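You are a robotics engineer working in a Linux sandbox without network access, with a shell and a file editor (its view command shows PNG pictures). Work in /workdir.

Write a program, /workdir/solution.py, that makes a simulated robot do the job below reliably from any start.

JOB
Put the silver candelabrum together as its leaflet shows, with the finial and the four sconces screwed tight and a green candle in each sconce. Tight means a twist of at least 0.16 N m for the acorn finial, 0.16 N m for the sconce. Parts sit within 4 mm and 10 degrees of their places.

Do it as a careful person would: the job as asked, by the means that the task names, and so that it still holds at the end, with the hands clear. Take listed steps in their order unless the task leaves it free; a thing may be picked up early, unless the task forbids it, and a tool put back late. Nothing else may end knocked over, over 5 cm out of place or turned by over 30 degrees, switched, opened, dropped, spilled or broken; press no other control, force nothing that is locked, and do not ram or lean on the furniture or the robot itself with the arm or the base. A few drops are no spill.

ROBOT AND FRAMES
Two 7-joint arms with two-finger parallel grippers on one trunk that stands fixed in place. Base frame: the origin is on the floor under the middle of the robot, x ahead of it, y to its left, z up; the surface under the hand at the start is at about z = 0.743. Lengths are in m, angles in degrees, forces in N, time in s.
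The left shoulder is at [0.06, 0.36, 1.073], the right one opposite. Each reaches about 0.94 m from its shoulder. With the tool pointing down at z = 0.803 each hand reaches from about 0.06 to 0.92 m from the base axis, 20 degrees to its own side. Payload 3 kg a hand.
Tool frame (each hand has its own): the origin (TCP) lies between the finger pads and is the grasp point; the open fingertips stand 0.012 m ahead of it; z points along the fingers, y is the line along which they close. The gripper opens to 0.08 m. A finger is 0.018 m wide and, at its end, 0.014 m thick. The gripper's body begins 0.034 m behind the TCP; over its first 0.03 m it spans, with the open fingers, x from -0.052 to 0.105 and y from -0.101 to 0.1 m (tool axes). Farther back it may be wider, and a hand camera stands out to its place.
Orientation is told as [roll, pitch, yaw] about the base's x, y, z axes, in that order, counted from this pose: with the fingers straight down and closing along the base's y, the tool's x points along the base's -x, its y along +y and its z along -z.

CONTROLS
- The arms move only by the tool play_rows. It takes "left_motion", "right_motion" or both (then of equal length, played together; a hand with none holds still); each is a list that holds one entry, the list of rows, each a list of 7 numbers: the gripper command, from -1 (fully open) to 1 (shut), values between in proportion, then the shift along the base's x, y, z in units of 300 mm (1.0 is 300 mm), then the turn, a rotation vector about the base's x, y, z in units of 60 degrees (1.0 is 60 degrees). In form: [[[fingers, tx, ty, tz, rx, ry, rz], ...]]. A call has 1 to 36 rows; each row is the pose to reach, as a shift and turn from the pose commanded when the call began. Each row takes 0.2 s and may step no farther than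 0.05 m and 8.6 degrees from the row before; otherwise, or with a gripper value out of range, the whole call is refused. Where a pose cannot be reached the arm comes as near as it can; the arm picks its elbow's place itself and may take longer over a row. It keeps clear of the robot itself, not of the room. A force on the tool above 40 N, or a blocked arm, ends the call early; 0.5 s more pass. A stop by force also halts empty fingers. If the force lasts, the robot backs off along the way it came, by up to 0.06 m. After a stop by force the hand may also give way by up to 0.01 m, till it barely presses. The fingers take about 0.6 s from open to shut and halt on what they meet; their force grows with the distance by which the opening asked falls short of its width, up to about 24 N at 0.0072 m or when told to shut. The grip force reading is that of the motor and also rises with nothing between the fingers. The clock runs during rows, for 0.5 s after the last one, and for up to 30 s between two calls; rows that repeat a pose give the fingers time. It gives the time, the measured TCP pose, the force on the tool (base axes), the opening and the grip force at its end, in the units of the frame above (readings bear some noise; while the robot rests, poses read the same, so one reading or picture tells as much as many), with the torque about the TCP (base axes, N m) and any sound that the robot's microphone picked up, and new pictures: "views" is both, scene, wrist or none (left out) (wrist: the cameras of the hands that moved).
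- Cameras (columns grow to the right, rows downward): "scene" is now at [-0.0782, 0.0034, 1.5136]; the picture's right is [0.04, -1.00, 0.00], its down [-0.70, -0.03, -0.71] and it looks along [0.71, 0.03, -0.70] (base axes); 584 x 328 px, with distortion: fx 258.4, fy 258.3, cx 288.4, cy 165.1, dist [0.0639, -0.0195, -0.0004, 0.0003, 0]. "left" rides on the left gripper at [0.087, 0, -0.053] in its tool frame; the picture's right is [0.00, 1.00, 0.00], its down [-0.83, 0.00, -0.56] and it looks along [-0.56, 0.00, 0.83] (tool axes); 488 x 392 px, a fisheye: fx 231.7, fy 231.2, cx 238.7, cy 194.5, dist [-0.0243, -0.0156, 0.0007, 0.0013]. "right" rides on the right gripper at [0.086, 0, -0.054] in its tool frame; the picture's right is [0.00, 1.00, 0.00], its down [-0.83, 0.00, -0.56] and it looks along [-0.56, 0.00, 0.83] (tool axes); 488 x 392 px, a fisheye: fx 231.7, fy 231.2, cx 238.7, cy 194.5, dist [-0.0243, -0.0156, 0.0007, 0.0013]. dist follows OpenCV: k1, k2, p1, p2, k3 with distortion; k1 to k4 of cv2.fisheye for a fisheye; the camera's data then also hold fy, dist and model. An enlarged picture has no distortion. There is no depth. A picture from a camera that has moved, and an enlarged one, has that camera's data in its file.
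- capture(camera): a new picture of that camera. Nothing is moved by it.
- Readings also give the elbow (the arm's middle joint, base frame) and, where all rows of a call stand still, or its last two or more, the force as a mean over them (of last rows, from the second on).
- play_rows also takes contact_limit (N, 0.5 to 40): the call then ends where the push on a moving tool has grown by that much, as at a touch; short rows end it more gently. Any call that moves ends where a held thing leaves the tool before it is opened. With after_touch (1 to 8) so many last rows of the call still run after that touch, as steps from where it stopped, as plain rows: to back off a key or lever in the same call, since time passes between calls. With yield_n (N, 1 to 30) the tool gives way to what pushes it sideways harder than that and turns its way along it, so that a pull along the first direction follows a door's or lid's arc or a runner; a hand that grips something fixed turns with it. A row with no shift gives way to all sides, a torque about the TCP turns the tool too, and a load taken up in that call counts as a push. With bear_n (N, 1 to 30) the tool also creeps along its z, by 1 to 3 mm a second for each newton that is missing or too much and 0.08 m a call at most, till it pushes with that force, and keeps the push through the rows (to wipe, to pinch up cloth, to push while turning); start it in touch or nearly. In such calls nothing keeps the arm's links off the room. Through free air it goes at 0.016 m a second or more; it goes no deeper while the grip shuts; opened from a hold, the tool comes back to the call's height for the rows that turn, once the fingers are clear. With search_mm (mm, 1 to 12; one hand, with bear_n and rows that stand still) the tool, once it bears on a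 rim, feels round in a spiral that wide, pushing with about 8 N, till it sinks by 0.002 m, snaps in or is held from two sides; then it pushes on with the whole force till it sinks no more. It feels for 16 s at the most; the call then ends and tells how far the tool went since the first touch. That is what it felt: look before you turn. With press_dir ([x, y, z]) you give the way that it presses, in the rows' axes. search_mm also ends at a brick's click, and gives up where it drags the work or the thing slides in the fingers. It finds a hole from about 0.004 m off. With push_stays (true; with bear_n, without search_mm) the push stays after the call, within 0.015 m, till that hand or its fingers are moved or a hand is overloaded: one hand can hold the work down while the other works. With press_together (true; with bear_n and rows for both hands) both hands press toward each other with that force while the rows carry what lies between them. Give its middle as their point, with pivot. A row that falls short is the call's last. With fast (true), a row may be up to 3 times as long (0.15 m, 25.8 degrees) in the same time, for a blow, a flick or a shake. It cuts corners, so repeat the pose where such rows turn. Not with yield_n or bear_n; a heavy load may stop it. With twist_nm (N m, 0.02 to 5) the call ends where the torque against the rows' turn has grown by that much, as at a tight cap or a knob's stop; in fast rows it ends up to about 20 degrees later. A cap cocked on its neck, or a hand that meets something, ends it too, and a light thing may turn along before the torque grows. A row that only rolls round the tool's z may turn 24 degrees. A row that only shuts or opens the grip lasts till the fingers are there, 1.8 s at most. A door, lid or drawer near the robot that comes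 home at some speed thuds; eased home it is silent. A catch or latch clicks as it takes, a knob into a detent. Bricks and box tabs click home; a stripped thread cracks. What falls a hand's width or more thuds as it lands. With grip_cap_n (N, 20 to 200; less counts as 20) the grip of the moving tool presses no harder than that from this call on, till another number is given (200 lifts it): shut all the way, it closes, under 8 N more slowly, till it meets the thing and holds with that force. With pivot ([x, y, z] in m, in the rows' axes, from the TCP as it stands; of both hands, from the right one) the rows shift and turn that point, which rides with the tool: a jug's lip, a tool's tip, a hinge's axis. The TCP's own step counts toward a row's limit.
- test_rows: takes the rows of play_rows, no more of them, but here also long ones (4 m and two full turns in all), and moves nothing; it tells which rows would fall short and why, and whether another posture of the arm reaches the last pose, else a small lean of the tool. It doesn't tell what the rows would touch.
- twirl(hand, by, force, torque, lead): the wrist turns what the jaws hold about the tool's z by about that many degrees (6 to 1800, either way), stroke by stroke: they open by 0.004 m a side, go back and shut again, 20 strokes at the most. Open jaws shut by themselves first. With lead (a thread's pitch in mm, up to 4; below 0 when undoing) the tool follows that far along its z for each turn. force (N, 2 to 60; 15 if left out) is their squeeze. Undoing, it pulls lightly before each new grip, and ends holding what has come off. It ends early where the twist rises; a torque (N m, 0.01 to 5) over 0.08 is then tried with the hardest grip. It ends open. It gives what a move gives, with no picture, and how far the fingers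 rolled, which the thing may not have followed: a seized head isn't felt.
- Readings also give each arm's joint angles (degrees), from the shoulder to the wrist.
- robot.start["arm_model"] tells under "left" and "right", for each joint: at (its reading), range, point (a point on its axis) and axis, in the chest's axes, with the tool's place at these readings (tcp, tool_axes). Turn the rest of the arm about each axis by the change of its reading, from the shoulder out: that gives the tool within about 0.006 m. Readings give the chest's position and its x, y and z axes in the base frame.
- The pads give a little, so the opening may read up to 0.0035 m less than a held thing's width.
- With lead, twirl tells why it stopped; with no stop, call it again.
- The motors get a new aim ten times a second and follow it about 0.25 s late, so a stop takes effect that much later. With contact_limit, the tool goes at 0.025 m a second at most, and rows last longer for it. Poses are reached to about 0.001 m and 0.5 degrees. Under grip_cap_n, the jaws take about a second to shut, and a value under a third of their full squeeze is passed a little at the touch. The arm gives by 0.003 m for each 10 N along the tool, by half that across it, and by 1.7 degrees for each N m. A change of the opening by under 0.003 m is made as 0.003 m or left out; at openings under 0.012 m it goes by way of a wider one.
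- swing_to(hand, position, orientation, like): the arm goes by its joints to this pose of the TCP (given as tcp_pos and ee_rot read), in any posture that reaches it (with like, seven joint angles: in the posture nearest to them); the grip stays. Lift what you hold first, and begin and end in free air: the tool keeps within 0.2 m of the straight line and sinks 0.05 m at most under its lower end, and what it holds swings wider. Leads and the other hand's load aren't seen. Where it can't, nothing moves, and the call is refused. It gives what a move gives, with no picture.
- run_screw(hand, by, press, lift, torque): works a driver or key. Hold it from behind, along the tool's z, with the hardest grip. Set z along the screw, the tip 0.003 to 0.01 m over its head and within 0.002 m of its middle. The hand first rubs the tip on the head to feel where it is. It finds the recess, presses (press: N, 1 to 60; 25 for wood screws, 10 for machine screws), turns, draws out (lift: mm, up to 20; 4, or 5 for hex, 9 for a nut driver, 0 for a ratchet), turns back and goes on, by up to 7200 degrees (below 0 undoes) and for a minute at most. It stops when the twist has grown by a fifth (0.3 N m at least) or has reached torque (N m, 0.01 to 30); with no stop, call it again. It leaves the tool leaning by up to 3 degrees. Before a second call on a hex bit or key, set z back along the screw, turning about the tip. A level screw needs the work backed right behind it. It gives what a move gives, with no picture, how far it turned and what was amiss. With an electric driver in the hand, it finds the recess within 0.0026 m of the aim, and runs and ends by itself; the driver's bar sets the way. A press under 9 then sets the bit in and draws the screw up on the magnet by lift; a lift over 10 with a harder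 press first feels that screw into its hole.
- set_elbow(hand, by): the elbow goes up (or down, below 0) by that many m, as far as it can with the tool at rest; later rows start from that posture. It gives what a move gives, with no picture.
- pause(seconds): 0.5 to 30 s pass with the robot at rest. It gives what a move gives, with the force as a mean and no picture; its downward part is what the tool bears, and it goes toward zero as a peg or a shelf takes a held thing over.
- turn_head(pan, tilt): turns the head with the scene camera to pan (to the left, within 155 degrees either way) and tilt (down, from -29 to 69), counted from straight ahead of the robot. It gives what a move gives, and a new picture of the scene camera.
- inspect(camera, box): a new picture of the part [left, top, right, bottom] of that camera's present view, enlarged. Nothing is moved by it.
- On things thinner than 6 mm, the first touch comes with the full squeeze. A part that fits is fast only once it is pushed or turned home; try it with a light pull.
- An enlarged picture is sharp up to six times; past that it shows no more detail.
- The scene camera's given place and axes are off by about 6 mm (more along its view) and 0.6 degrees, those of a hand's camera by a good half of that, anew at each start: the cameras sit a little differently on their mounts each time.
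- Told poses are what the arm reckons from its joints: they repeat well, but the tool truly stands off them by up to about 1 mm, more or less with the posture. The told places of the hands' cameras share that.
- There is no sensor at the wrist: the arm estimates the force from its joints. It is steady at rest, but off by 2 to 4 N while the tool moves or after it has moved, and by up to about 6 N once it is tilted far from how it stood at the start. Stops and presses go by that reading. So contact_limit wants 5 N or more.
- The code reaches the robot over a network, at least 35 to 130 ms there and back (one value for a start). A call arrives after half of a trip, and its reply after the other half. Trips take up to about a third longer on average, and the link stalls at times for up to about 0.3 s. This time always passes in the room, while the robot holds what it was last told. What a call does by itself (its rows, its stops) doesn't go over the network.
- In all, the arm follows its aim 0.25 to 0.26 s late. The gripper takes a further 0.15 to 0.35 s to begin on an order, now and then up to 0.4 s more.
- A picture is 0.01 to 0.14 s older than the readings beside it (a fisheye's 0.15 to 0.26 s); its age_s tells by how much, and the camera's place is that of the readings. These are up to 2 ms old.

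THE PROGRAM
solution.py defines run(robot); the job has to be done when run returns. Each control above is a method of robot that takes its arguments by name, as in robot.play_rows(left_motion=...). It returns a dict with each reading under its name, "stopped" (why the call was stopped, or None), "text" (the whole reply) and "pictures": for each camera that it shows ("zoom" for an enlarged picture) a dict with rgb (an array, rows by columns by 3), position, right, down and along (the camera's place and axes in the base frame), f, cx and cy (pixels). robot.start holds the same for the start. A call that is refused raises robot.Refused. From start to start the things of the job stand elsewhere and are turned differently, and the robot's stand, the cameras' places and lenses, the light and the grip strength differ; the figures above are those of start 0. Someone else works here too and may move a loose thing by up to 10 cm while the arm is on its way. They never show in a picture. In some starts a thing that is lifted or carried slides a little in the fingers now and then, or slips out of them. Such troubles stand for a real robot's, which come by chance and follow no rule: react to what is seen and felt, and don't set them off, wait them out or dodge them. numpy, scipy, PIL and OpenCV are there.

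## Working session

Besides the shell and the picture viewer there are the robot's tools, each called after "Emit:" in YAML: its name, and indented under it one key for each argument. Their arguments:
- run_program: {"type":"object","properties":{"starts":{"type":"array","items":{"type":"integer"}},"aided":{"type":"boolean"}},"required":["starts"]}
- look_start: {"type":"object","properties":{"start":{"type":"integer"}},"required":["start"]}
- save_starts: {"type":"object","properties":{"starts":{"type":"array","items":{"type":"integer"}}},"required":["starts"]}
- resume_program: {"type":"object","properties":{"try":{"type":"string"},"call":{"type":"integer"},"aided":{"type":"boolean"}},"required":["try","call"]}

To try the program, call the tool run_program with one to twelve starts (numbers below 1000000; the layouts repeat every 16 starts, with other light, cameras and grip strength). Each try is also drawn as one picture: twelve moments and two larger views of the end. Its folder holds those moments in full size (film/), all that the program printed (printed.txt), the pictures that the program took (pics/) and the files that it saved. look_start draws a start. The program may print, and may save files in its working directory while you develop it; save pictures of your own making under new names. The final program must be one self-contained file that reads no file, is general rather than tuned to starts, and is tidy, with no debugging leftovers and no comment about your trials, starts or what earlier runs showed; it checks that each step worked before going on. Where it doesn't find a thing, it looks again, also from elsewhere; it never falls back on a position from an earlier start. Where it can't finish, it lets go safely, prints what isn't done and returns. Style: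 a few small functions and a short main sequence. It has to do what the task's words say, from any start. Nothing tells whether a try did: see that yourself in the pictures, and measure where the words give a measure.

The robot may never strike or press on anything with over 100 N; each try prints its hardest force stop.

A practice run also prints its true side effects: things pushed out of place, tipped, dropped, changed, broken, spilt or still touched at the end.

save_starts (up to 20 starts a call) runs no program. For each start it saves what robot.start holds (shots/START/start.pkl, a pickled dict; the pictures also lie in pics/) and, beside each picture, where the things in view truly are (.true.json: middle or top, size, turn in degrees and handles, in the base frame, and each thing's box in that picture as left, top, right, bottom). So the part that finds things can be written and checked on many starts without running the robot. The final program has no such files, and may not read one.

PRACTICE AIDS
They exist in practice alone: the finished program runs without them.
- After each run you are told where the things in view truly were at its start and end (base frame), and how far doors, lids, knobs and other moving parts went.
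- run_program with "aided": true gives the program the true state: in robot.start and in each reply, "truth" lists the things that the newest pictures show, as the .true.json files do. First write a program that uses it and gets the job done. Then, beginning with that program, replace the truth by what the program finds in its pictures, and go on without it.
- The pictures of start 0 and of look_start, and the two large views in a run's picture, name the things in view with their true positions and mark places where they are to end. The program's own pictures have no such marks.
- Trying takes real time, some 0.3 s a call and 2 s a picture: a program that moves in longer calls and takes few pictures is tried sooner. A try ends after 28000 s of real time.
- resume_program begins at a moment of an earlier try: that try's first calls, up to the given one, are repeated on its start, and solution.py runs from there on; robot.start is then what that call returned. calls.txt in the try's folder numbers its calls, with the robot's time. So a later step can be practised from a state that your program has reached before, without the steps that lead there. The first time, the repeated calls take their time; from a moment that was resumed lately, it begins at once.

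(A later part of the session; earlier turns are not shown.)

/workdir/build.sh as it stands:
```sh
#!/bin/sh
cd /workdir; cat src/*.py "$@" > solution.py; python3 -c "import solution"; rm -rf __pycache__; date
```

```bash
cd /workdir && cat src/c_table.py
```

```text
# ---------------------------------------------------------------- the table and what stands on it

LEVEL = 0.74  # m: about the height of the table
CELL = 3
IN_RACK, ON_RACK = 5, 24  # how high a candle stands in a hole of its rack, and on top of it
ANY_TILT = [0, 10, 20, 28, 35, 40, 45, 50]
RIGHTING_TILT = -26
FITTING_TILTS = {'candle': [0, 8, 16], 'foot': [0, 10, 20, 28]}
# The costs of a grip that is good enough, that needs a part moved first, and that may touch what must stay.
GOOD, DETOUR, GRAZE = 8, 100, 500


def cylinders(kind, frames, end=1):
    """The upright cylinders that bound a part: the middles of their tops (end 0: their bottoms), and their radii."""
    x, y, radii, top = np.array(KINDS[kind].bulk, float).T
    if lies(frames) and kind in LYING:
        axis = carry(frames, np.outer([0.1, 0.5, 0.9], top * MM * UP))
        return axis + (2 * end - 1) * radii * MM * UP, np.repeat(radii, 3)
    return carry(frames, np.column_stack([x, y, end * top]) * MM), radii


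def room_around(part, points):
    """How far (mm) points of the table lie from a part's footprint."""
    tops, radii = cylinders(part.kind, part.frame)
    return (norm(points[..., None, :2] - tops[:, :2], axis=-1) / MM - radii).min(-1)


def near_edge(start):
    """The direction and the distance (mm) of the table's near edge, from the first picture."""
    picture, pan = Picture(start['pictures']['scene']), start['head pan, tilt'][0]
    yaws, distances = np.mgrid[pan - 32:pan + 32, 420:630:2].reshape(2, -1)
    edges = pose(LEVEL * UP, np.outer(yaws, UP)) @ pose(np.outer(distances, [MM, 0, 0]))
    best = rate([(picture, picture.slopes('table', 1))], 'table', edges).argmax()
    return yaws[best], distances[best]


class Table:
    """What is known of the table: where it is bare, where the parts are, and how a hand can get at them."""

    def __init__(self, heading, distance):
        self.axes = pose(turn=heading * UP)
        x, y = np.mgrid[distance - 10:1100:CELL, -920:560:CELL] * MM
        self.grid = carry(self.axes, np.dstack([x, y, 0 * x]))
        self.level = LEVEL
        self.bare, self.heights = np.ones(x.shape, bool), np.zeros(x.shape)
        self.parts, self.former, self.phantoms, self.backdrop = [], [], [], []
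        self.dice = np.random.default_rng(0)
        self.vary(0)

    def vary(self, tries):
        """After setbacks, grips are chosen more freely, and by turns parts are taken to lie awkwardly or propped up."""
        self.whim, self.awkward, self.propped = 0.2 * tries, tries % 4 >= 2, tries % 4 == 3

    def at(self, chart, points):
        """The values of a chart of the table under some points."""
        cells = ((points - self.grid[0, 0]) @ self.axes[:3, :2]) / (CELL * MM)
        return ndimage.map_coordinates(chart, np.moveaxis(cells, -1, 0), order=0)

    def inland(self, points):
        """How far (mm) points lie inside the bare wood."""
        return self.at(CELL * ndimage.distance_transform_edt(np.pad(self.bare, 1))[1:-1, 1:-1], points)

    def loose(self, kind):
        return [part for part in self.parts if part.kind == kind and not part.fitted]

    def add(self, part):
        """Notes a part, in place of the least certain one of its kind if there would be too many."""
        spare = [other for other in self.parts if other.kind == part.kind][part.size.count - 1:]
        self.parts = [other for other in self.parts if other not in spare] + [part]
        return part

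    def chart(self, pictures):
        """Maps by colour where the wood is bare, and how high the leaflets and other foreign things stand."""
        colours = np.array([picture.sample(cv2.GaussianBlur(picture.logs, (0, 0), 1.5), self.grid + self.level * UP)
                            for picture in pictures]) @ np.array([[1, -1, 0], [-1, 2, -1], [0, 1, 0]]).T
        red, yellow, bright = np.moveaxis(colours - np.nanmedian(colours, axis=(0, 1, 2)), 3, 0)
        wood = ((abs(red) < 0.12) & (abs(yellow) < 0.08) & (bright < 0.55)).any(0)
        pale = ((bright > 0.45) & (red < -0.06) & (yellow < 0.1)).any(0)
        grey = (np.fmax.reduce(red) < -0.075) & (np.fmin.reduce(yellow) < 0.08)
        patches, _ = ndimage.label(ndimage.binary_opening(grey, iterations=2))
        widths = CELL * np.array([0] + [ys.stop - ys.start for _, ys in ndimage.find_objects(patches)])
        paper = np.maximum.accumulate(widths[patches] > 200)
        silver = ndimage.binary_fill_holes(wood) & ndimage.binary_dilation(pale, iterations=3)
        wax = ndimage.binary_dilation(np.fmin.reduce(yellow) > 0.8, iterations=2)
        self.bare = ndimage.binary_opening(ndimage.median_filter(wood | silver | wax, 5) & ~paper, iterations=3)
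        foreign = np.maximum.accumulate(self.bare) & ~self.bare
        self.heights = np.where(paper, 2.75 * CELL * paper.cumsum(0), 22 * foreign)

    def candidates(self, kind, lying, near):
        """Poses all over the table, or near a frame, in which a part might stand or lie beside the known parts."""
        step = 1 + lying
        area = ndimage.binary_dilation(self.bare, iterations=15)
        places = self.grid[::step, ::step][area[::step, ::step]] + self.level * UP
        for part in self.parts:
            places = places[room_around(part, places) > 7]
        frames = pose(places if near is None else places[norm(places - near[:3, 3], axis=1) < 0.14])
        if lying:
            frames = frames[:, None] @ pose(turn=np.outer(range(0, 360, 24), UP)) @ toppled(kind)
        return frames.reshape(-1, 4, 4)

    def doubts(self, kind, frames):
        """What speaks against poses of a part: that they are off the bare wood, or were mistaken before."""
        lying, name = lies(frames), outline(kind, frames)
        doubts = np.interp(self.inland(middle_of(name, frames)), [0, 10], [0.25, 0]) * (name != 'candle')
        if lying and self.backdrop:  # No part lies at first, so what looked like one even then is something else.
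            doubts += np.maximum(rate(edges_in(self.backdrop, name, 2), name, frames), 0)
        for part in {*self.former, *self.phantoms}:
            if part.kind == kind and lies(part.frame) == lying:
                doubts[apart(frames, part.frame) < 20] += 0.1 if part in self.phantoms else -0.1 * (not lying)
        return doubts

    def search(self, pictures, kind, count, lying=False, propped=False, near=None):
        """The likeliest poses of so many more parts of a kind, with their ratings."""
        frames, found = self.candidates(kind, lying, near), []
        name, (blur, across, turn) = outline(kind, frames), (2.4, 8, 20) if lying else (1.2, 4, 45 * (kind == 'branch'))
        for part, picture in product(self.parts, pictures):
            picture.blot(part)
        views = edges_in(pictures, name, blur)
        scores = np.hstack([rate(views, name.replace('branch', 'hub'), some) for some in np.array_split(frames, 100)])
        likely = np.argsort(-scores)[:12000]
        frames, scores = frames[likely], scores[likely] - self.doubts(kind, frames[likely])
        for _ in range(count + 4):
            frame = frames[scores.argmax()]
            scores[apart(frames, frame) < 22] = -1
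            frame, score = fit(pictures, name, self.racked(pictures, name, frame), across, 0, turn, propped)
            if all(apart(frame, other) > 15 for other, _ in found):
                found.append((frame, score - self.doubts(kind, frame[None])[0]))
        return sorted(found, key=lambda hit: -hit[1])[:count]

    def racked(self, pictures, name, frame):
        """Lifts the pose of a candle that stands in or on the rack to its true height."""
        if name == 'candle' and self.at(ndimage.uniform_filter(1.0 * self.bare, 15), frame[None, :3, 3]) < 0.45:
            frame = fit(pictures, name, raised(frame, 10), 6, 18)[0]
            frame[2, 3] = self.level + (ON_RACK if frame[2, 3] > self.level + 16 * MM else IN_RACK) * MM
        return frame

    def find_parts(self, pictures):
        """Adds the missing parts: first those that plainly stand there, then the best guesses, standing or lying."""
        def missing(kind):
            return KINDS[kind].count - sum(part.kind == kind for part in self.parts)

        order = ('foot', 'pan', 'sconce', 'branch', 'stem', 'candle', 'finial')
        for kind in filter(missing, order):
            hits, sure = self.search(pictures, kind, missing(kind)), {'foot': 0.4, 'candle': 0.65}.get(kind, 0.55)
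            self.parts += [Part(kind, frame) for frame, score in hits if score > sure]
        for kind in order:
            for _ in range(missing(kind)):
                hits = [self.search(pictures, kind, 1, lying, self.propped)[0] for lying in {False, kind in LYING}]
                frame, score = max(hits, key=lambda hit: hit[1])
                if score < 0.28:
                    self.phantoms = [part for part in self.phantoms if part.kind != kind]
                    break
                self.parts.append(Part(kind, frame, awkward=self.awkward and lies(frame)))
        self.backdrop = self.backdrop or pictures

    def gaps(self, hand, tools, opening, parts):
        """The clearance (mm) of a hand and its load in each pose from the foreign things, and from some parts."""
        points, sizes = hand.shape(tools, opening)
        heights = self.at(ndimage.grey_dilation(self.heights, 3), points)
        gaps = [np.where(heights > 0, (points[..., 2] - self.level) / MM - heights + 5, np.inf).min(1)]
        for part in parts:
            tops, radii = cylinders(part.kind, part.frame)
            x, y, z = np.moveaxis(points[:, :, None] - tops, 3, 0) / MM
            gaps.append(np.maximum(np.hypot(x, y) - radii - sizes[:, None], z).min((1, 2)))
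        return np.array(gaps)

    def clearance(self, hand, tools):
        return self.gaps(hand, tools, hand.opening, [part for part in self.parts if part is not hand.load]).min()

    def choose(self, hand, tools, part):
        """The best of some poses for a hand at a part: its cost, the pose, and the loose parts in its way."""
        costs = np.maximum(hand.strain(tools), hand.strain(raised(tools, HOVER)))
        tools, costs = tools[np.isfinite(costs)], costs[np.isfinite(costs)]
        if not len(tools):
            return np.inf, None, []
        others = [other for other in self.parts if other is not part and apart(other.frame, tools[0]) < 400]
        gaps = self.gaps(hand, tools, part.gape, others)
        tolls = [GRAZE] + [np.inf if other.fitted else GRAZE if other.waiting else DETOUR for other in others]
        costs += 20 / np.clip(gaps.min(0), 4, 25) + np.where(gaps.T < 4, tolls, 0).sum(1)
        costs += 2 * np.arccos(np.clip(-tools[:, 2, 2], -1, 1))
        costs += abs(wrap(yaw_of(tools) - bearing(tools[:, :3, 3] - hand.shoulder))) / 300
        costs[gaps[0] < -20] = np.inf
        best = (costs + self.whim * self.dice.random(len(costs))).argmin()
        blockers = [other for other, gap in zip(others, gaps[1:, best]) if gap < 4 and not other.waiting]
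        return costs[best], tools[best], blockers

    def grip(self, hand, part, final, frame=None):
        """The best way to take a part where it is or might be; a final grip serves to fit it, or to right it."""
        frame = part.frame if frame is None else frame
        attitude = attitude_of(part.kind, frame)
        yaws, tilts = turns(part.kind), FITTING_TILTS.get(part.kind, [0]) if final else ANY_TILT
        if lies(frame) and final:
            yaws, tilts = [180], [RIGHTING_TILT]
        elif lies(frame):
            skew = part.awkward * (30 if part.kind in ('stem', 'candle') else 90)
            yaws, tilts = yaws[abs(wrap(yaws, 180)) <= skew], [-24, -12] + ANY_TILT
        yaws, tilts = np.reshape(np.meshgrid(yaws, tilts), (2, -1))
        height = part.size.grip + 4 * part.awkward * np.sign(part.size.bulk[0][3] / 2 - part.size.grip)
        tools = tool_pose(carry(attitude, height * MM * UP[None]), yaws, tilts)
        lowest = 1.5 + 12 * np.cos(np.radians(tilts)) + 9 * abs(np.sin(np.radians(tilts)))
        tools[:, 2, 3] = np.maximum(tools[:, 2, 3], lowest * MM)
        tools[tilts > 40, :2, 3] -= 5 * MM * tools[tilts > 40, :2, 2]
        return self.choose(hand, frame @ inv(attitude) @ tools, part)

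    def spots(self, attitude, count=40000):
        """Poses for a part anywhere on the bare wood."""
        places, yaws = self.dice.choice(self.grid[self.bare], count), self.dice.uniform(0, 360, count)
        return pose(places + self.level * UP, np.outer(yaws, UP)) @ attitude

    def room(self, part, frames):
        """The room (mm) round a part in each pose: to the edge of the bare wood, and to the other parts."""
        tops, radii = cylinders(part.kind, frames)
        rooms = [room_around(other, tops) - 70 * other.fitted for other in self.parts if other is not part]
        return np.min([self.inland(tops), np.min(rooms, axis=0)] - radii, axis=2)


def turns(kind):
    """The turns about its axis at which a part can be gripped or set on."""
    return np.arange(0, 360, 90 if kind == 'branch' else 7.5)
```

```bash
cd /workdir && cat src/d_job.py
```

```text
# ---------------------------------------------------------------- the job

STROKE = 135  # how far the wrist turns either way
# The hand's places (x and y in m, yaw, tilt) for a survey, and (yaw, tilt, slant of the view, height) for calibrating.
STATIONS = [(0.62, -0.55, -5, 0), (0.64, -0.26, 0, -2), (0.64, -0.02, 5, -3), (0.6, 0.18, 16, -7)]
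SIGHTINGS = [(-80, 0, 0, 270), (-65, 0, 40, 170), (-15, 0, 0, 170), (0, 35, 35, 170),
             (85, 0, 0, 270), (105, 0, 40, 170), (160, 0, 0, 170), (175, 25, 25, 170)]


class Job:
    """The steps of the job. Each checks its result and raises a Mishap if that is amiss."""

    def __init__(self, robot):
        self.robot = robot
        self.table = Table(*near_edge(robot.start))
        sides = ('left', 'right') if yaw_of(self.table.axes) > 20 else ('right', 'left')
        self.hands = self.main, self.helper = [Hand(robot, side) for side in sides]
        self.foot = self.last = None
        self.tries = self.turned = 0

    def travel(self, hand, target):
        """Takes a hand up, across at a safe height, and down to a pose; tells whether it got there."""
        turn = norm(turn_of(target @ inv(hand.tool)))
        if norm((target - hand.tool)[:2, 3]) < 8 * MM and turn < 8 and hand.above(target) >= 0:
            return hand.lower(target)
        lowest, margin, step = (50, 28, 25) if hand.load else (170, 18, 40)
        for level in self.table.level + np.arange(lowest, 420, 15) * MM:
            ends = [raised(end, max(level - end[2, 3], 0) / MM) for end in (hand.tool, target)]
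            if self.table.clearance(hand, hand.path(*ends, 20)) > margin:
                break
        for end in ends:
            if not np.allclose(end, hand.tool, atol=MM):
                hand.move(end, step)
                require(not hand.stopped, f'the {hand.side} hand was stopped on its way')
            if not hand.load:
                hand.unwind()
        return hand.above(target) < 2 or hand.lower(target)

    def give_way(self, hand):
        """Takes the other hand out of this one's way."""
        other = self.helper if hand is self.main else self.main
        if apart(other.tool, other.rest) > 10:
            self.travel(other, other.rest)

    def sight(self, hand, views, name, guess, across, up=0, turn=0, propped=False):
        """Looks for an outline near a guess, from one tool pose after another; gives its pose, or None."""
        seen, best = None, 0.37
        for view in views:
            while self.table.clearance(hand, view[None]) < 10:
                view = raised(view, 10)
            self.travel(hand, view)
            frame, score = fit([hand.view(name, guess, across + 8)], name, guess, across, up, turn, propped)
            if score > 0.45:
                return frame
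            if score > best:
                seen, best = frame, score
        return seen

    def calibrate(self, pan):
        """Finds how the main camera sits on its mount by looking at a pan from all round; gives the table's level."""
        hand, middle, pictures, points = self.main, middle_of('pan', pan), [], []
        depth, heading = middle[2] - pan[2, 3], bearing(middle - hand.shoulder)
        for yaw, tilt, slant, above in SIGHTINGS:
            tool = tool_pose([0, 0, self.table.level + above * MM], heading - hand.sign * yaw, tilt)
            self.travel(hand, hand.aimed(tool, middle, slant - tilt))
            pictures.append(hand.view('pan', pan, 25))
            pan, score = fit(pictures[-1:], 'pan', pan, 22, 22)
            require(score > 0.4, 'the pan is not seen where it is expected')
            points.append(middle_of('pan', pan))
        fix, middle, misfit = solve_mount(pictures, np.array(points))
        require(misfit < 1.2, 'the views of the pan disagree')
        hand.fix, hand.calibrated = fix, True
        return middle[2] - depth

    def overview(self):
        """Pictures of the whole table, each time from somewhat different places."""
        hand, shift, pictures = self.main, self.table.dice.uniform(-1, 1) * bool(self.tries), []
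        self.give_way(hand)
        for x, y, yaw, tilt in STATIONS:
            place = [x - 0.02 * shift, y - 0.04 * abs(shift), 1.1]
            self.travel(hand, self.table.axes @ tool_pose(place, yaw + 8 * shift, tilt))
            if hand.opening < 80:
                hand.opening = 80
                hand.play(hand.tool[None])
            pictures.append(hand.look(carry(hand.tool, np.array([[-0.03, 0, 0.36]]))[0], 230))
        return pictures

    def survey(self):
        """Finds all the parts that are not yet fitted, and follows the foot if it has been moved."""
        table, pictures = self.table, self.overview()
        table.former, table.parts = table.parts, []
        if not self.main.calibrated:
            hits = [hit for picture in pictures[1:3] for hit in table.search([picture], 'pan', 3)]
            pans = [frame for frame, score in hits if score > 0.4]
            require(pans, 'no pan is seen')
            table.level = self.calibrate(min(pans, key=self.main.stretch))
            for picture in pictures:
                picture.camera = picture.told @ self.main.fix
        table.chart(pictures)
        if self.foot:
            self.find_work(pictures)
        table.find_parts(pictures)

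    def find_work(self, pictures):
        """Finds the foot again, and from the parts on it how it is turned."""
        before, yaws = self.foot.frame, np.arange(-45, 45)
        (frame, score), = self.table.search(pictures, 'foot', 1, near=before)
        frames = pose((frame if score > 0.3 else before)[:3, 3], turn_of(before) + np.outer(yaws, UP))
        scores = -abs(yaws) / 1000
        self.table.parts = [part for part in self.table.former if part.fitted]
        for part in self.table.parts:
            scores += rate(edges_in(pictures, part.kind, 2), part.kind, frames @ inv(before) @ part.frame)
        self.follow(frames[scores.argmax()])

    def follow(self, frame):
        """Notes that the foot, and all that is on it, now stands at a frame."""
        change = frame @ inv(self.foot.frame)
        for part in self.table.parts:
            if part.fitted:
                part.frame = change @ part.frame

    def approach(self, part, hands, final):
        """Brings the best of some hands over a part, moving others out of its way; gives the hand and its grip."""
        for _ in range(8):
            (cost, tool, blockers), hand = min(((self.table.grip(hand, part, final), hand) for hand in hands),
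                                               key=lambda way: way[0][0] + 0.4 * (way[1] is self.helper))
            if cost >= (GRAZE if self.tries < 4 else np.inf):
                self.table.phantoms += [part] * lies(part.frame)
                raise Mishap(f'there is no way to grip the {part.kind}')
            if blockers:
                part.waiting = True
                self.set_aside(self.pick(blockers[0], self.hands, False), shun=hand.wrists(tool[None])[0])
                part.waiting = False
                continue
            before, part.frame = part.frame, self.locate(hand, part, raised(tool, HOVER))
            if apart(before, part.frame) < 5 and norm(turn_of(inv(before) @ part.frame)) < 12:
                return hand, part.frame @ inv(before) @ tool
        raise Mishap(f'the {part.kind} does not stay in its place')

    def locate(self, hand, part, hover):
        """Measures a loose part's pose from close by; the helper only confirms that the part is still there."""
        lying, name = lies(part.frame), outline(part.kind, part.frame)
        middle = middle_of(name, part.frame)
        if lying:
            hover = raised(tool_pose(hover[:3, 3], yaw_of(hover)), 40)
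        views = [hover, hand.aimed(hover, middle)][::-1 if lying else 1]
        self.give_way(hand)
        hand.opening = part.gape
        seen = self.sight(hand, views, name, part.frame, 12, 0 if hand.calibrated else 10,
                          45 if lying else 15 * (name == 'branch'), self.table.propped)
        if seen is None:
            self.table.phantoms.append(part)
            raise Mishap(f'the {part.kind} is not seen where it is expected')
        return seen if hand.calibrated else pose(middle - middle_of(name, seen)) @ seen

    def pick(self, part, hands, final):
        """Lifts a part with the best of some hands, and gives that hand."""
        hand, tool = self.approach(part, hands, final)
        require(self.travel(hand, raised(tool, 6)), f'the hand met something over the {part.kind}')
        hand.lower(tool, 2)
        hand.close(part)
        hand.load, hand.hold = part, inv(hand.tool) @ part.frame
        hand.hold[1, 3] = -hand.hold[1, 2] * part.size.grip * MM  # The fingers centre what they grip.
        hand.move(raised(hand.tool, 25), 10)
        return hand

    def merit(self, part, frames, for_work):
        """How open these places for a part are, and how well the main hand reaches them."""
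        edge, crowd = self.table.room(part, frames)
        room, stretch = np.minimum(1.3 * edge, crowd), self.main.stretch(frames)
        if for_work:
            merit = 2.5 * np.minimum(edge, 60) + 0.7 * np.minimum(crowd, 210) - 1.5 * np.maximum(stretch - 45, 0)
        else:
            merit = np.minimum(room, 60) - 1.5 * np.maximum(stretch - 210, 0)
        return np.where(room > 8, merit, -np.inf)

    def find_spot(self, hand, attitude, shun, for_work):
        """Where to set the load down: in the open, away from a point, and if possible handy for the main hand."""
        part, frames = hand.load, self.table.spots(attitude)
        places, tools = frames[:, :3, 3], frames @ inv(hand.hold)
        merit = self.merit(part, frames, for_work) - 30 * hand.strain(tools)
        merit -= 0.05 * apart(frames, hand.tool) + 0.3 * abs(hand.roll(tools) - hand.roll(hand.tool))
        if shun is not None:
            merit -= 200 * (norm((places - shun)[:, :2], axis=1) < 0.22)
        elif lies(attitude):
            merit -= 30 * np.minimum(self.main.strain(tool_pose(places, yaw_of(frames) + 180, RIGHTING_TILT)), 9)
        possible = []
        for i in np.argsort(-merit)[:300]:
            if merit[i] > -np.inf and self.table.choose(hand, tools[i:i + 1], part)[0] < GOOD:
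                if self.table.grip(self.main, part, True, frames[i])[0] < GOOD - 2:
                    return frames[i]
                possible.append(frames[i])
        require(possible, f'there is no room to set the {part.kind} down')
        return possible[0]

    def set_down(self, hand, frame):
        part = hand.load
        arrived = self.travel(hand, raised(frame, 24) @ inv(hand.hold))
        require(arrived or hand.stopped, f'the {hand.side} hand falls short')
        hand.settle(frame @ inv(hand.hold))
        hand.open()
        part.frame, part.awkward = frame, False
        hand.move(raised(hand.tool, HOVER), 20)

    def set_aside(self, hand, shun=None, for_work=False):
        """Puts the load down in a free place, standing or lying as it is held."""
        attitude = attitude_of(hand.load.kind, hand.tool @ hand.hold)
        self.set_down(hand, self.find_spot(hand, attitude, shun, for_work))

    def stand_up(self, hand):
        """Sets a lying load on the rim of its base, so steeply that it tips upright when it is let go."""
        rim, _, lean = LYING[hand.load.kind]
        hand.hold = hand.hold @ pose([rim * MM, 0, 0], [0, -lean, 0]) @ pose([-rim * MM, 0, 0])
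        self.set_down(hand, self.find_spot(hand, pose(), None, False))

    def fetch(self, kind):
        """Takes the handiest loose part of a kind in the main hand, after bringing it near and upright if need be."""
        def effort(part):
            return 20 * lies(part.frame) + min(self.table.grip(hand, part, False)[0] for hand in self.hands)

        require(self.table.loose(kind), f'no {kind} is found')
        part = min(self.table.loose(kind), key=effort)
        if lies(part.frame):
            self.approach(part, self.hands, False)  # Which way round it lies shows only from close by.
        for _ in range(5):
            if part.awkward or self.table.grip(self.main, part, True)[0] > GOOD:
                self.set_aside(self.pick(part, self.hands, False))
            elif lies(part.frame):
                self.stand_up(self.pick(part, [self.main], True))
            else:
                return self.pick(part, [self.main], True)
        raise Mishap(f'the {kind} cannot be brought within reach')

    def place_foot(self):
        """Carries the foot to where the main hand has room to work on it."""
        hand = self.fetch('foot')
        foot = hand.load
        self.set_aside(hand, for_work=True)
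        views = [hand.tool, raised(hand.aimed(hand.tool, foot.frame[:3, 3]), 60)]
        seen = self.sight(hand, views, 'foot', foot.frame, 12)
        require(seen is not None, 'the foot does not stand where it was put')
        self.foot, foot.frame, foot.fitted = foot, seen, True

    def make_room(self):
        """Moves loose parts away from where the branch's arms will be over them."""
        for part in self.table.parts:
            if not part.fitted and part.kind != 'branch' and apart(part.frame, self.foot.frame) < 160:
                self.set_aside(self.pick(part, self.hands, False))

    def find_seat(self, hand, stud):
        """Measures from straight above where the load belongs."""
        kind = hand.load.size
        mark = self.foot.frame @ pose(np.array([*stud, kind.mark_level]) * MM)
        seats = pose((kind.level - kind.mark_level) * MM * UP, np.outer(turns(hand.load.kind), UP))
        top = max(cylinders(part.kind, part.frame)[0][:, 2].max() for part in self.table.parts if part.fitted)
        tools = mark @ seats @ inv(hand.hold)
        views = hand.aimed(raised(tools, (top - self.table.level) / MM - kind.level + 30), mark[:3, 3])
        costs = hand.strain(tools) + hand.strain(views) + abs(hand.roll(tools) - 45 * hand.sign) / 200
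        costs += self.table.whim * self.table.dice.random(len(costs))
        require(costs.min() < np.inf, 'the foot is out of reach')
        alike = abs(hand.roll(views) - hand.roll(views[costs.argmin()])) < 40
        views = views[[costs.argmin(), (costs + 10 * alike).argmin()]]
        seen = self.sight(hand, views, kind.mark, mark, 26 if any(stud) else 15, turn=45 * (kind.mark == 'rod'))
        if seen is not None and hand.load.kind == 'branch':
            seen = self.sight(hand, [hand.tool], 'square', seen, 2, turn=45)
        require(seen is not None, f'the {kind.mark} is not seen where it is expected')
        if any(stud):  # Tightening may have turned the whole about the part that was fitted last.
            seen = seen @ pose(turn=np.diff(bearing(np.subtract([mark, seen], self.last.frame)[:, :3, 3])) * UP)
        self.follow(seen @ inv(mark) @ self.foot.frame)
        return min(seen @ seats, key=lambda seat: norm(turn_of(inv(seat) @ hand.tool @ hand.hold)))

    def insert(self, hand, seat):
        """Lowers the load on to its seat; it is on when it gets well past the height at which it could catch."""
        part, tool = hand.load, seat @ inv(hand.hold)
        goal, slack = raised(tool, 42 * (part.kind == 'stem')), np.clip(part.size.depth - 2.5, 3, 12)
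        hand.lower(raised(tool, part.size.depth + 20))
        hand.settle(goal)
        if hand.above(goal) > slack:
            hand.bear(6, search_mm=4)
            drift = pose((hand.tcp - goal[:3, 3]) * [1, 1, 0])
            seat, tool = drift @ seat, drift @ tool
            self.follow(drift @ self.foot.frame)
        require(hand.above(goal) < slack, f'the {part.kind} does not go on')
        if part.kind == 'stem':
            # The hand leans over for the rest of the way, so that the rod passes its palm.
            hand.move(raised(tool, 42))
            hand.settle(tool @ pose(turn=[0, 35, 0]))
        part.frame = seat
        return part

    def seated(self, kind, seat):
        """Looks with the empty hand whether a part of this kind is in a seat; gives its pose or None."""
        hand, across = self.main, 9 if kind in ('stem', 'sconce') else 4
        yaws = bearing(seat[:3, 3] - hand.shoulder) + np.array([0, 70])
        views = raised(tool_pose(seat[:3, 3], yaws), KINDS[kind].grip + HOVER)
        if kind == 'finial':  # It hardly stands out from the silver behind it, but it hides the hub.
            return seat if self.sight(hand, views[:1], 'hub', raised(self.foot.frame, 100), 12) is None else None
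        if kind == 'stem':
            views = hand.aimed(views, seat[:3, 3])
        return self.sight(hand, views, kind, seat, across, 2, 8 * (kind == 'branch'))

    def mount(self, kind, stud):
        """Sets a part on its seat, unless the last try has left one there, and screws it tight if it has a thread."""
        hand = self.main
        seat = self.foot.frame @ pose(np.array([*stud, KINDS[kind].level - self.turned / 360]) * MM)
        seen = self.seated(kind, seat) if self.tries else None
        if seen is None:
            if kind == 'branch':
                self.make_room()
            self.fetch(kind)
            part, self.turned = self.insert(hand, self.find_seat(hand, stud)), 0
        else:
            part = self.table.add(Part(kind, pose((seen - seat)[:3, 3] * [1, 1, 0]) @ seat))
        if kind in THREAD_TURNS:
            self.tighten(hand, part)
        elif hand.load:
            hand.open()
        hand.move(raised(hand.tool, HOVER), 20)
        part.frame[2, 3] = self.table.level + (part.size.level - self.turned / 360) * MM
        seen = self.seated(kind, part.frame)
        require(seen is not None, f'the {kind} is not in its seat')
        part.fitted, self.last, self.turned = True, part, 0
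        self.follow(pose((seen - part.frame)[:3, 3] * [1, 1, 0]) @ self.foot.frame)

    def tighten(self, hand, part):
        """Runs a part down its thread in long strokes, then on in small steps until it resists three in a row.

        The twist is how much the reading falls when the fingers open, which is free of the arm's bias."""
        if not hand.load:
            hand.opening = part.gape
            tool = raised(tool_pose(part.frame[:3, 3], yaw_of(hand.tool)), part.size.grip + 1)
            require(self.travel(hand, tool), f'the hand met something over the {part.kind}')
        hand.load, thread, twists = None, 360 * THREAD_TURNS[part.kind] - 20, [0]
        while min(twists[-3:]) < TIGHT:
            require(len(twists) < 80, f'the {part.kind} does not tighten')
            hand.close(part, part.size.width)
            turned = hand.twist(np.clip(thread - self.turned, 5, hand.roll(hand.tool) + STROKE))
            self.turned, strained = min(self.turned + turned, thread), hand.torque
            hand.open()
            twists.append((strained - hand.torque) * (self.turned == thread))
            if hand.roll(hand.tool) < 10 - STROKE:
                hand.twist(hand.roll(hand.tool) - STROKE)

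    def empty_hands(self):
        """Sets down what the hands still hold, straight below if there is room, and opens them."""
        for hand in self.hands:
            hand.read(self.robot.pause(seconds=0.5))
            if hand.load and hand.width > hand.opening + 2:
                hand.gripped, held = hand.width, hand.tool @ hand.hold
                below = pose([[*held[:2, 3], self.table.level]], yaw_of(held) * UP)
                free = self.table.choose(hand, below @ inv(hand.hold), hand.load)[0] < DETOUR
                if free and not lies(held) and self.table.room(hand.load, below).min() > 2:
                    self.set_down(hand, below[0])
                else:
                    self.set_aside(hand)
            elif hand.gripped:
                hand.open()

    def attempt(self, step, *details):
        """Tries a step until it works, looking the table over before each new try."""
        for self.tries in range(12):
            self.table.vary(self.tries)
            try:
                if self.tries or not self.main.calibrated:
                    self.empty_hands()
                    self.survey()
                step(*details)
                return True
            except (Mishap, self.robot.Refused, ValueError, cv2.error) as mishap:
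                print('Setback:', mishap)
        return False

    def withdraw(self):
        """Lets go and takes both hands clear."""
        self.empty_hands()
        for hand in self.hands:
            self.give_way(hand)


def run(robot):
    job = Job(robot)
    steps = [(kind, (0, 0)) for kind in ('stem', 'branch', 'finial')]
    steps += [(kind, stud) for kind in ('pan', 'sconce', 'candle') for stud in STUDS]
    if job.attempt(job.place_foot):
        while steps and job.attempt(job.mount, *steps[0]):
            steps.pop(0)
    job.attempt(job.withdraw)
    print('Not fitted: ' + ', '.join(kind for kind, _ in steps) if steps else 'The candelabrum is complete.')
```

```bash
cd /workdir && cat dev/hooks.py; cat dev/sum2.py; ls runs | tail -30; df -h . | tail -1
```

```text
# ================================================================ development hooks
import pickle, time, sys
np.set_printoptions(suppress=True, linewidth=200)
LOG=[]; ST=dict(n=0,t=0,truth=None,pic=0,quiet=0)
def say(*a): print(f"[{ST['n']} {ST['t']:.0f}s]",*a,file=TRACE,flush=True)
class Spy:
    def __init__(s,robot): s.r=robot; s.start=robot.start; s.Refused=robot.Refused
    def __getattr__(s,name):
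        f=getattr(s.r,name)
        def call(**k):
            ST['n']+=1; r=f(**k); ST['t']=r.get('time_s',ST['t'])
            if 'time_s' in r and 'left_tcp_pos' in r: 
                ST['last']=r; h=k.get('hand') or ('left' if 'left_motion' in k else 'right')
                print(ST['n'],name[:5],h[0],np.round(r[h+'_tcp_pos'],3),np.round(r[h+'_ee_rot']).astype(int),np.round(r[h+'_joint angles']).astype(int),r[h+'_ft_force'],r[h+'_grip_width'],file=JOINTS,flush=True)
            if name=='inspect': ST['truth']=r.get('truth'); ST['pic']+=1; r['pictures']['zoom']['no']=ST['pic']
            if name=='twirl': say('  twirl',r.get('fingers rolled'),r['right_moment'],r['right_ft_force'],r['right_tcp_pos'])
            if 'search_mm' in k: say('  SEARCH',[l for l in r['text'].split('\n') if not l.startswith(('left','right','chest','head','time'))])
            if r.get('stopped') and 'torque asked' not in r['stopped']: say('  STOP',name,r['stopped'][-60:] if 'force' not in r['stopped'] else r['stopped'],r['left_ft_force'],r['right_ft_force'])
            if r.get('heard'): say('  HEARD',r['heard'])
            return r
        return call
def hook(cls,name):
    def deco(g):
        f=getattr(cls,name); setattr(cls,name,lambda *a,**k:g(f,*a,**k))
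    return deco
@hook(Picture,'__init__')
def _(f,s,shot,*a): f(s,shot,*a); s.no=shot.get('no')
def true_error(name,frame):
    kind={'collar':'foot','rod':'foot','hub':'branch'}.get(name,name.split()[-1])
    if kind=='stud': return ''
    T=[t for t in ST['truth'] or [] if t['name'].split()[-1]==kind]
    if not T: return ''
    c=carry(frame,UP[None]*MM*{'foot':70.5,'stem':35,'branch':22,'finial':19,'pan':5,'sconce':19,'candle':50}[kind])[0]
    t=min(T,key=lambda t:norm(t['centre']-c))
    return f"err {((c-t['centre'])/MM).round(1)} tilt {t['tilt']}"
_fit=fit
def fit(pictures,name,guess,spread,*a,**k):
    frame,score=_fit(pictures,name,guess,spread,*a,**k)
    if not ST['quiet']:
        p=pictures[0]; LOG.append(dict(no=p.no,name=name,guess=guess,frame=frame,score=score,camera=p.camera,told=p.told,f=p.f,centre=p.centre,spread=spread,axes=a,truth=ST['truth'],by=sys._getframe(1).f_code.co_name))
        if LOG[-1]['by']!='calibrate': say(f"  #{p.no} {name} {score:.2f} d {((frame-guess)[:3,3]/MM).round(1)} {norm(turn_of(frame@inv(guess))):.1f}",true_error(name,frame))
    return frame,score
_solve=solve_mount
def solve_mount(*a):
    r=_solve(*a); say('  mount',(r[0][:3,3]/MM).round(1),turn_of(r[0]).round(2),r[1].round(4),round(r[2],2)); return r
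@hook(Table,'search')
def _(f,*a,**k):
    ST['quiet']=1
    try: return f(*a,**k)
    finally: ST['quiet']=0
@hook(Table,'chart')
def _(f,s,P):
    f(s,P); LOG.append(dict(name='chart',pics=[dict(no=p.no,camera=p.camera,told=p.told,f=p.f,centre=p.centre) for p in P],level=s.level,bare=s.bare,heights=s.heights,axes=s.axes,edge=s.grid[0,0]@s.axes[:3,0]/MM+10,parts=[(p.kind,p.frame) for p in s.parts]))
@hook(Job,'survey')
def _(f,s):
    f(s); z=[t['foot_top_z'][0] for t in s.robot.start.get('truth',[]) if 'foot' in t['name']]
    say('SURVEY',round(s.table.level,4),z,len(s.table.parts),' '.join(f"{'L'*lies(p.frame)}{p.kind[:2]}{p.frame[:2,3].round(3)}" for p in s.table.parts if not p.fitted))
@hook(Job,'approach')
def _(f,s,part,*a):
    h,t=f(s,part,*a); say(f"PICK {h.side} {part.kind} {t[:3,3].round(3)} y{wrap(yaw_of(t)-bearing(t[:3,3]-h.shoulder)):.0f} t{np.degrees(np.arccos(min(1,-t[2,2]))):.0f}"); return h,t
@hook(Job,'find_spot')
def _(f,*a): r=f(*a); say('SPOT',r[:3,3].round(3)); return r
@hook(Job,'insert')
def _(f,s,hand,seat):
    try: return f(s,hand,seat)
    finally: say('INSERT',hand.load.kind,(((hand.tool@hand.hold)-seat)[:3,3]/MM).round(1),ST['last'][hand.side+'_ft_force'],'w',round(hand.width,1))
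@hook(Hand,'move')
def _(f,s,target,*a,**k):
    r=f(s,target,*a,**k)
    if not r: say('  SHORT',s.side,target[:3,3].round(3),((s.tool-target)[:3,3]/MM).round(1),turn_of(inv(target)@s.tool).round(1),ST['last'][s.side+'_joint angles'])
    return r
@hook(Mishap,'__init__')
def _(f,s,*a): f(s,*a); say('MISHAP',*a)
_run=run
def run(robot):
    global TRACE,JOINTS
    JOINTS=open('joints.txt','w')
    TRACE=open('trace.txt','w')
    try: _run(Spy(robot))
    finally: pickle.dump(LOG,open('log.pkl','wb'))
def held(s,tag):
    name={'branch':'hub'}.get(s.load.kind,s.load.kind); g=s.tool@s.hold; p=s.view(name,g,14)
    LOG.append(dict(no=p.no,name=name,guess=g,frame=g,score=0,camera=p.camera,told=p.told,f=p.f,centre=p.centre,tool=s.tool,truth=ST['truth'],by=tag))
    say(f"  #{p.no} {tag} {name}",true_error(name,g),'w',round(s.width,1))
@hook(Hand,'twist')
def _(f,s,a,**k): r=f(s,a,**k); ST['turned']=r; return r
@hook(Hand,'open')
def _(f,s):
    t,w=s.torque,s.width; f(s)
    if ST.pop('turned',0)>0: ST['tw'].append(f"{t-s.torque:.2f}/{w:.1f}")
@hook(Job,'tighten')
def _(f,s,h,part):
    k=part.kind; ST['tw']=[]; p=h.tcp
    try: f(s,h,part)
    finally: say('TIGHT',k,len(ST['tw']),((h.tcp-p)/MM).round(1),' '.join(ST['tw']))
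@hook(Hand,'play')
def _(f,s,tools,**k):
    b=s.tool
    try: return f(s,tools,**k)
    finally: LOG.append(dict(name='play',n=ST['n'],side=s.side,before=b,target=tools[-1],got=s.tool,k=k,stop=s.stopped))
@hook(Hand,'unwind')
def _(f,s):
    j=s.joints; f(s)
    if abs(j[2])>90 or j[3]<25 or abs(j[0])>160: say('SWING',s.side,j,s.joints)
@hook(Job,'seated')
def _(f,s,k,seat):
    n=len(LOG); r=f(s,k,seat); say('SEATED',k,r is not None,*[f"{l['score']:.2f}" for l in LOG[n:] if 'score' in l]); return r
@hook(Job,'overview')
def _(f,s): ST['all']={}; return f(s)
@hook(Hand,'look')
def _(f,*a):
    r=f(*a)
    for t in ST['truth'] or []: ST.setdefault('all',{})[tuple(t['centre'])]=t
    return r
@hook(Job,'survey')
def _(f,s):
    f(s); T=[t for t in ST['all'].values() if t['name'].split()[-1] in KINDS]
    if not T: return
    mid=lambda p:carry(p.frame,UP[None]*MM*max(b[3] for b in p.size.bulk)/2)[0]
    near=lambda p,t:p.kind==t['name'].split()[-1] and norm(mid(p)-t['centre'])<.014
    for t in T:
        m=[p for p in s.table.parts if near(p,t)]
        if not m or t['tilt']>4: say('ODD',t['name'].split()[-1],t['centre'][:2],'z',round((t['centre'][2]-s.table.level)*1e3),'tilt',t['tilt'],['missed','standing','lying'][len(m) and 1+lies(m[0].frame)],f"#{ST['pic']}")
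    for p in s.table.parts:
        if not any(near(p,t) for t in T): say('PHANTOM','L'*lies(p.frame)+p.kind,mid(p)[:2].round(3))
import sys,re
AB={'is not seen where it is expected':'unseen','the hand met something over the':'met','the fingers missed the':'missed','is found':'found','there is no way to grip the':'nogrip','does not go on':'noton','is not in its seat':'notseated','the ':'','has slipped':'SLIP'}
for run in sys.argv[1:]:
    run=run.replace('runs/',''); print('\n==',run,end=''); seen=set(); last=None; n=0; inj=''
    def put(s):
        global last,n
        if s==last: print('+',end=''); return
        last=s; print(' '+s,end='')
    for l in open(f'runs/{run}/trace.txt'):
        c=l.split()[0][1:]
        if 'INJECT' in l: inj=' '.join(f'{float(x):.2f}' for x in re.search(r'INJECT \w+ \[(.*)\]',l)[1].split())
        elif 'MISHAP' in l:
            s=l.split('MISHAP ')[1].strip()
            for a,b in AB.items(): s=s.replace(a,b)
            if 'SLIP' in s: print(f'\n [{c}] {s} {inj or "REAL"}:',end=''); inj=''; last=None
            else: put(s.replace(' ','-')+';')
        elif 'FAILED' in l: put('**FAILED**')
        elif 'ODD' in l:
            m=re.search(r'ODD (\w+) \[(.*), (.*)\] z (\S+) tilt (\d+) (\w+) (#\d+)',l); key=(m[1],round(float(m[2]),2),round(float(m[3]),2),m[6])
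            if key not in seen and (int(m[5])>4 or int(m[4])<60): seen.add(key); put(f"<{m[1][:2]} {key[1]} {key[2]} z{m[4]} t{m[5]} {m[6][0]}{m[7]}>")
print()
034_start8
034_start9
035_start208
035_start209
035_start210
035_start211
035_start212
035_start213
035_start214
035_start215
035_start217
035_start223
041_start213
041_start223
041_start324
041_start326
041_start338
041_start341
041_start358
041_start392
042_start300
042_start301
042_start302
042_start303
042_start305
042_start326
042_start341
042_start373
042_start389
042_start390
/dev/vda        252G  6.4G   75G   8% /
```

```bash
cd /workdir && cp -r src tmp/src_043 && ./build.sh dev/hooks.py
```

```text
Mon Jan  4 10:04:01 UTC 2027
```

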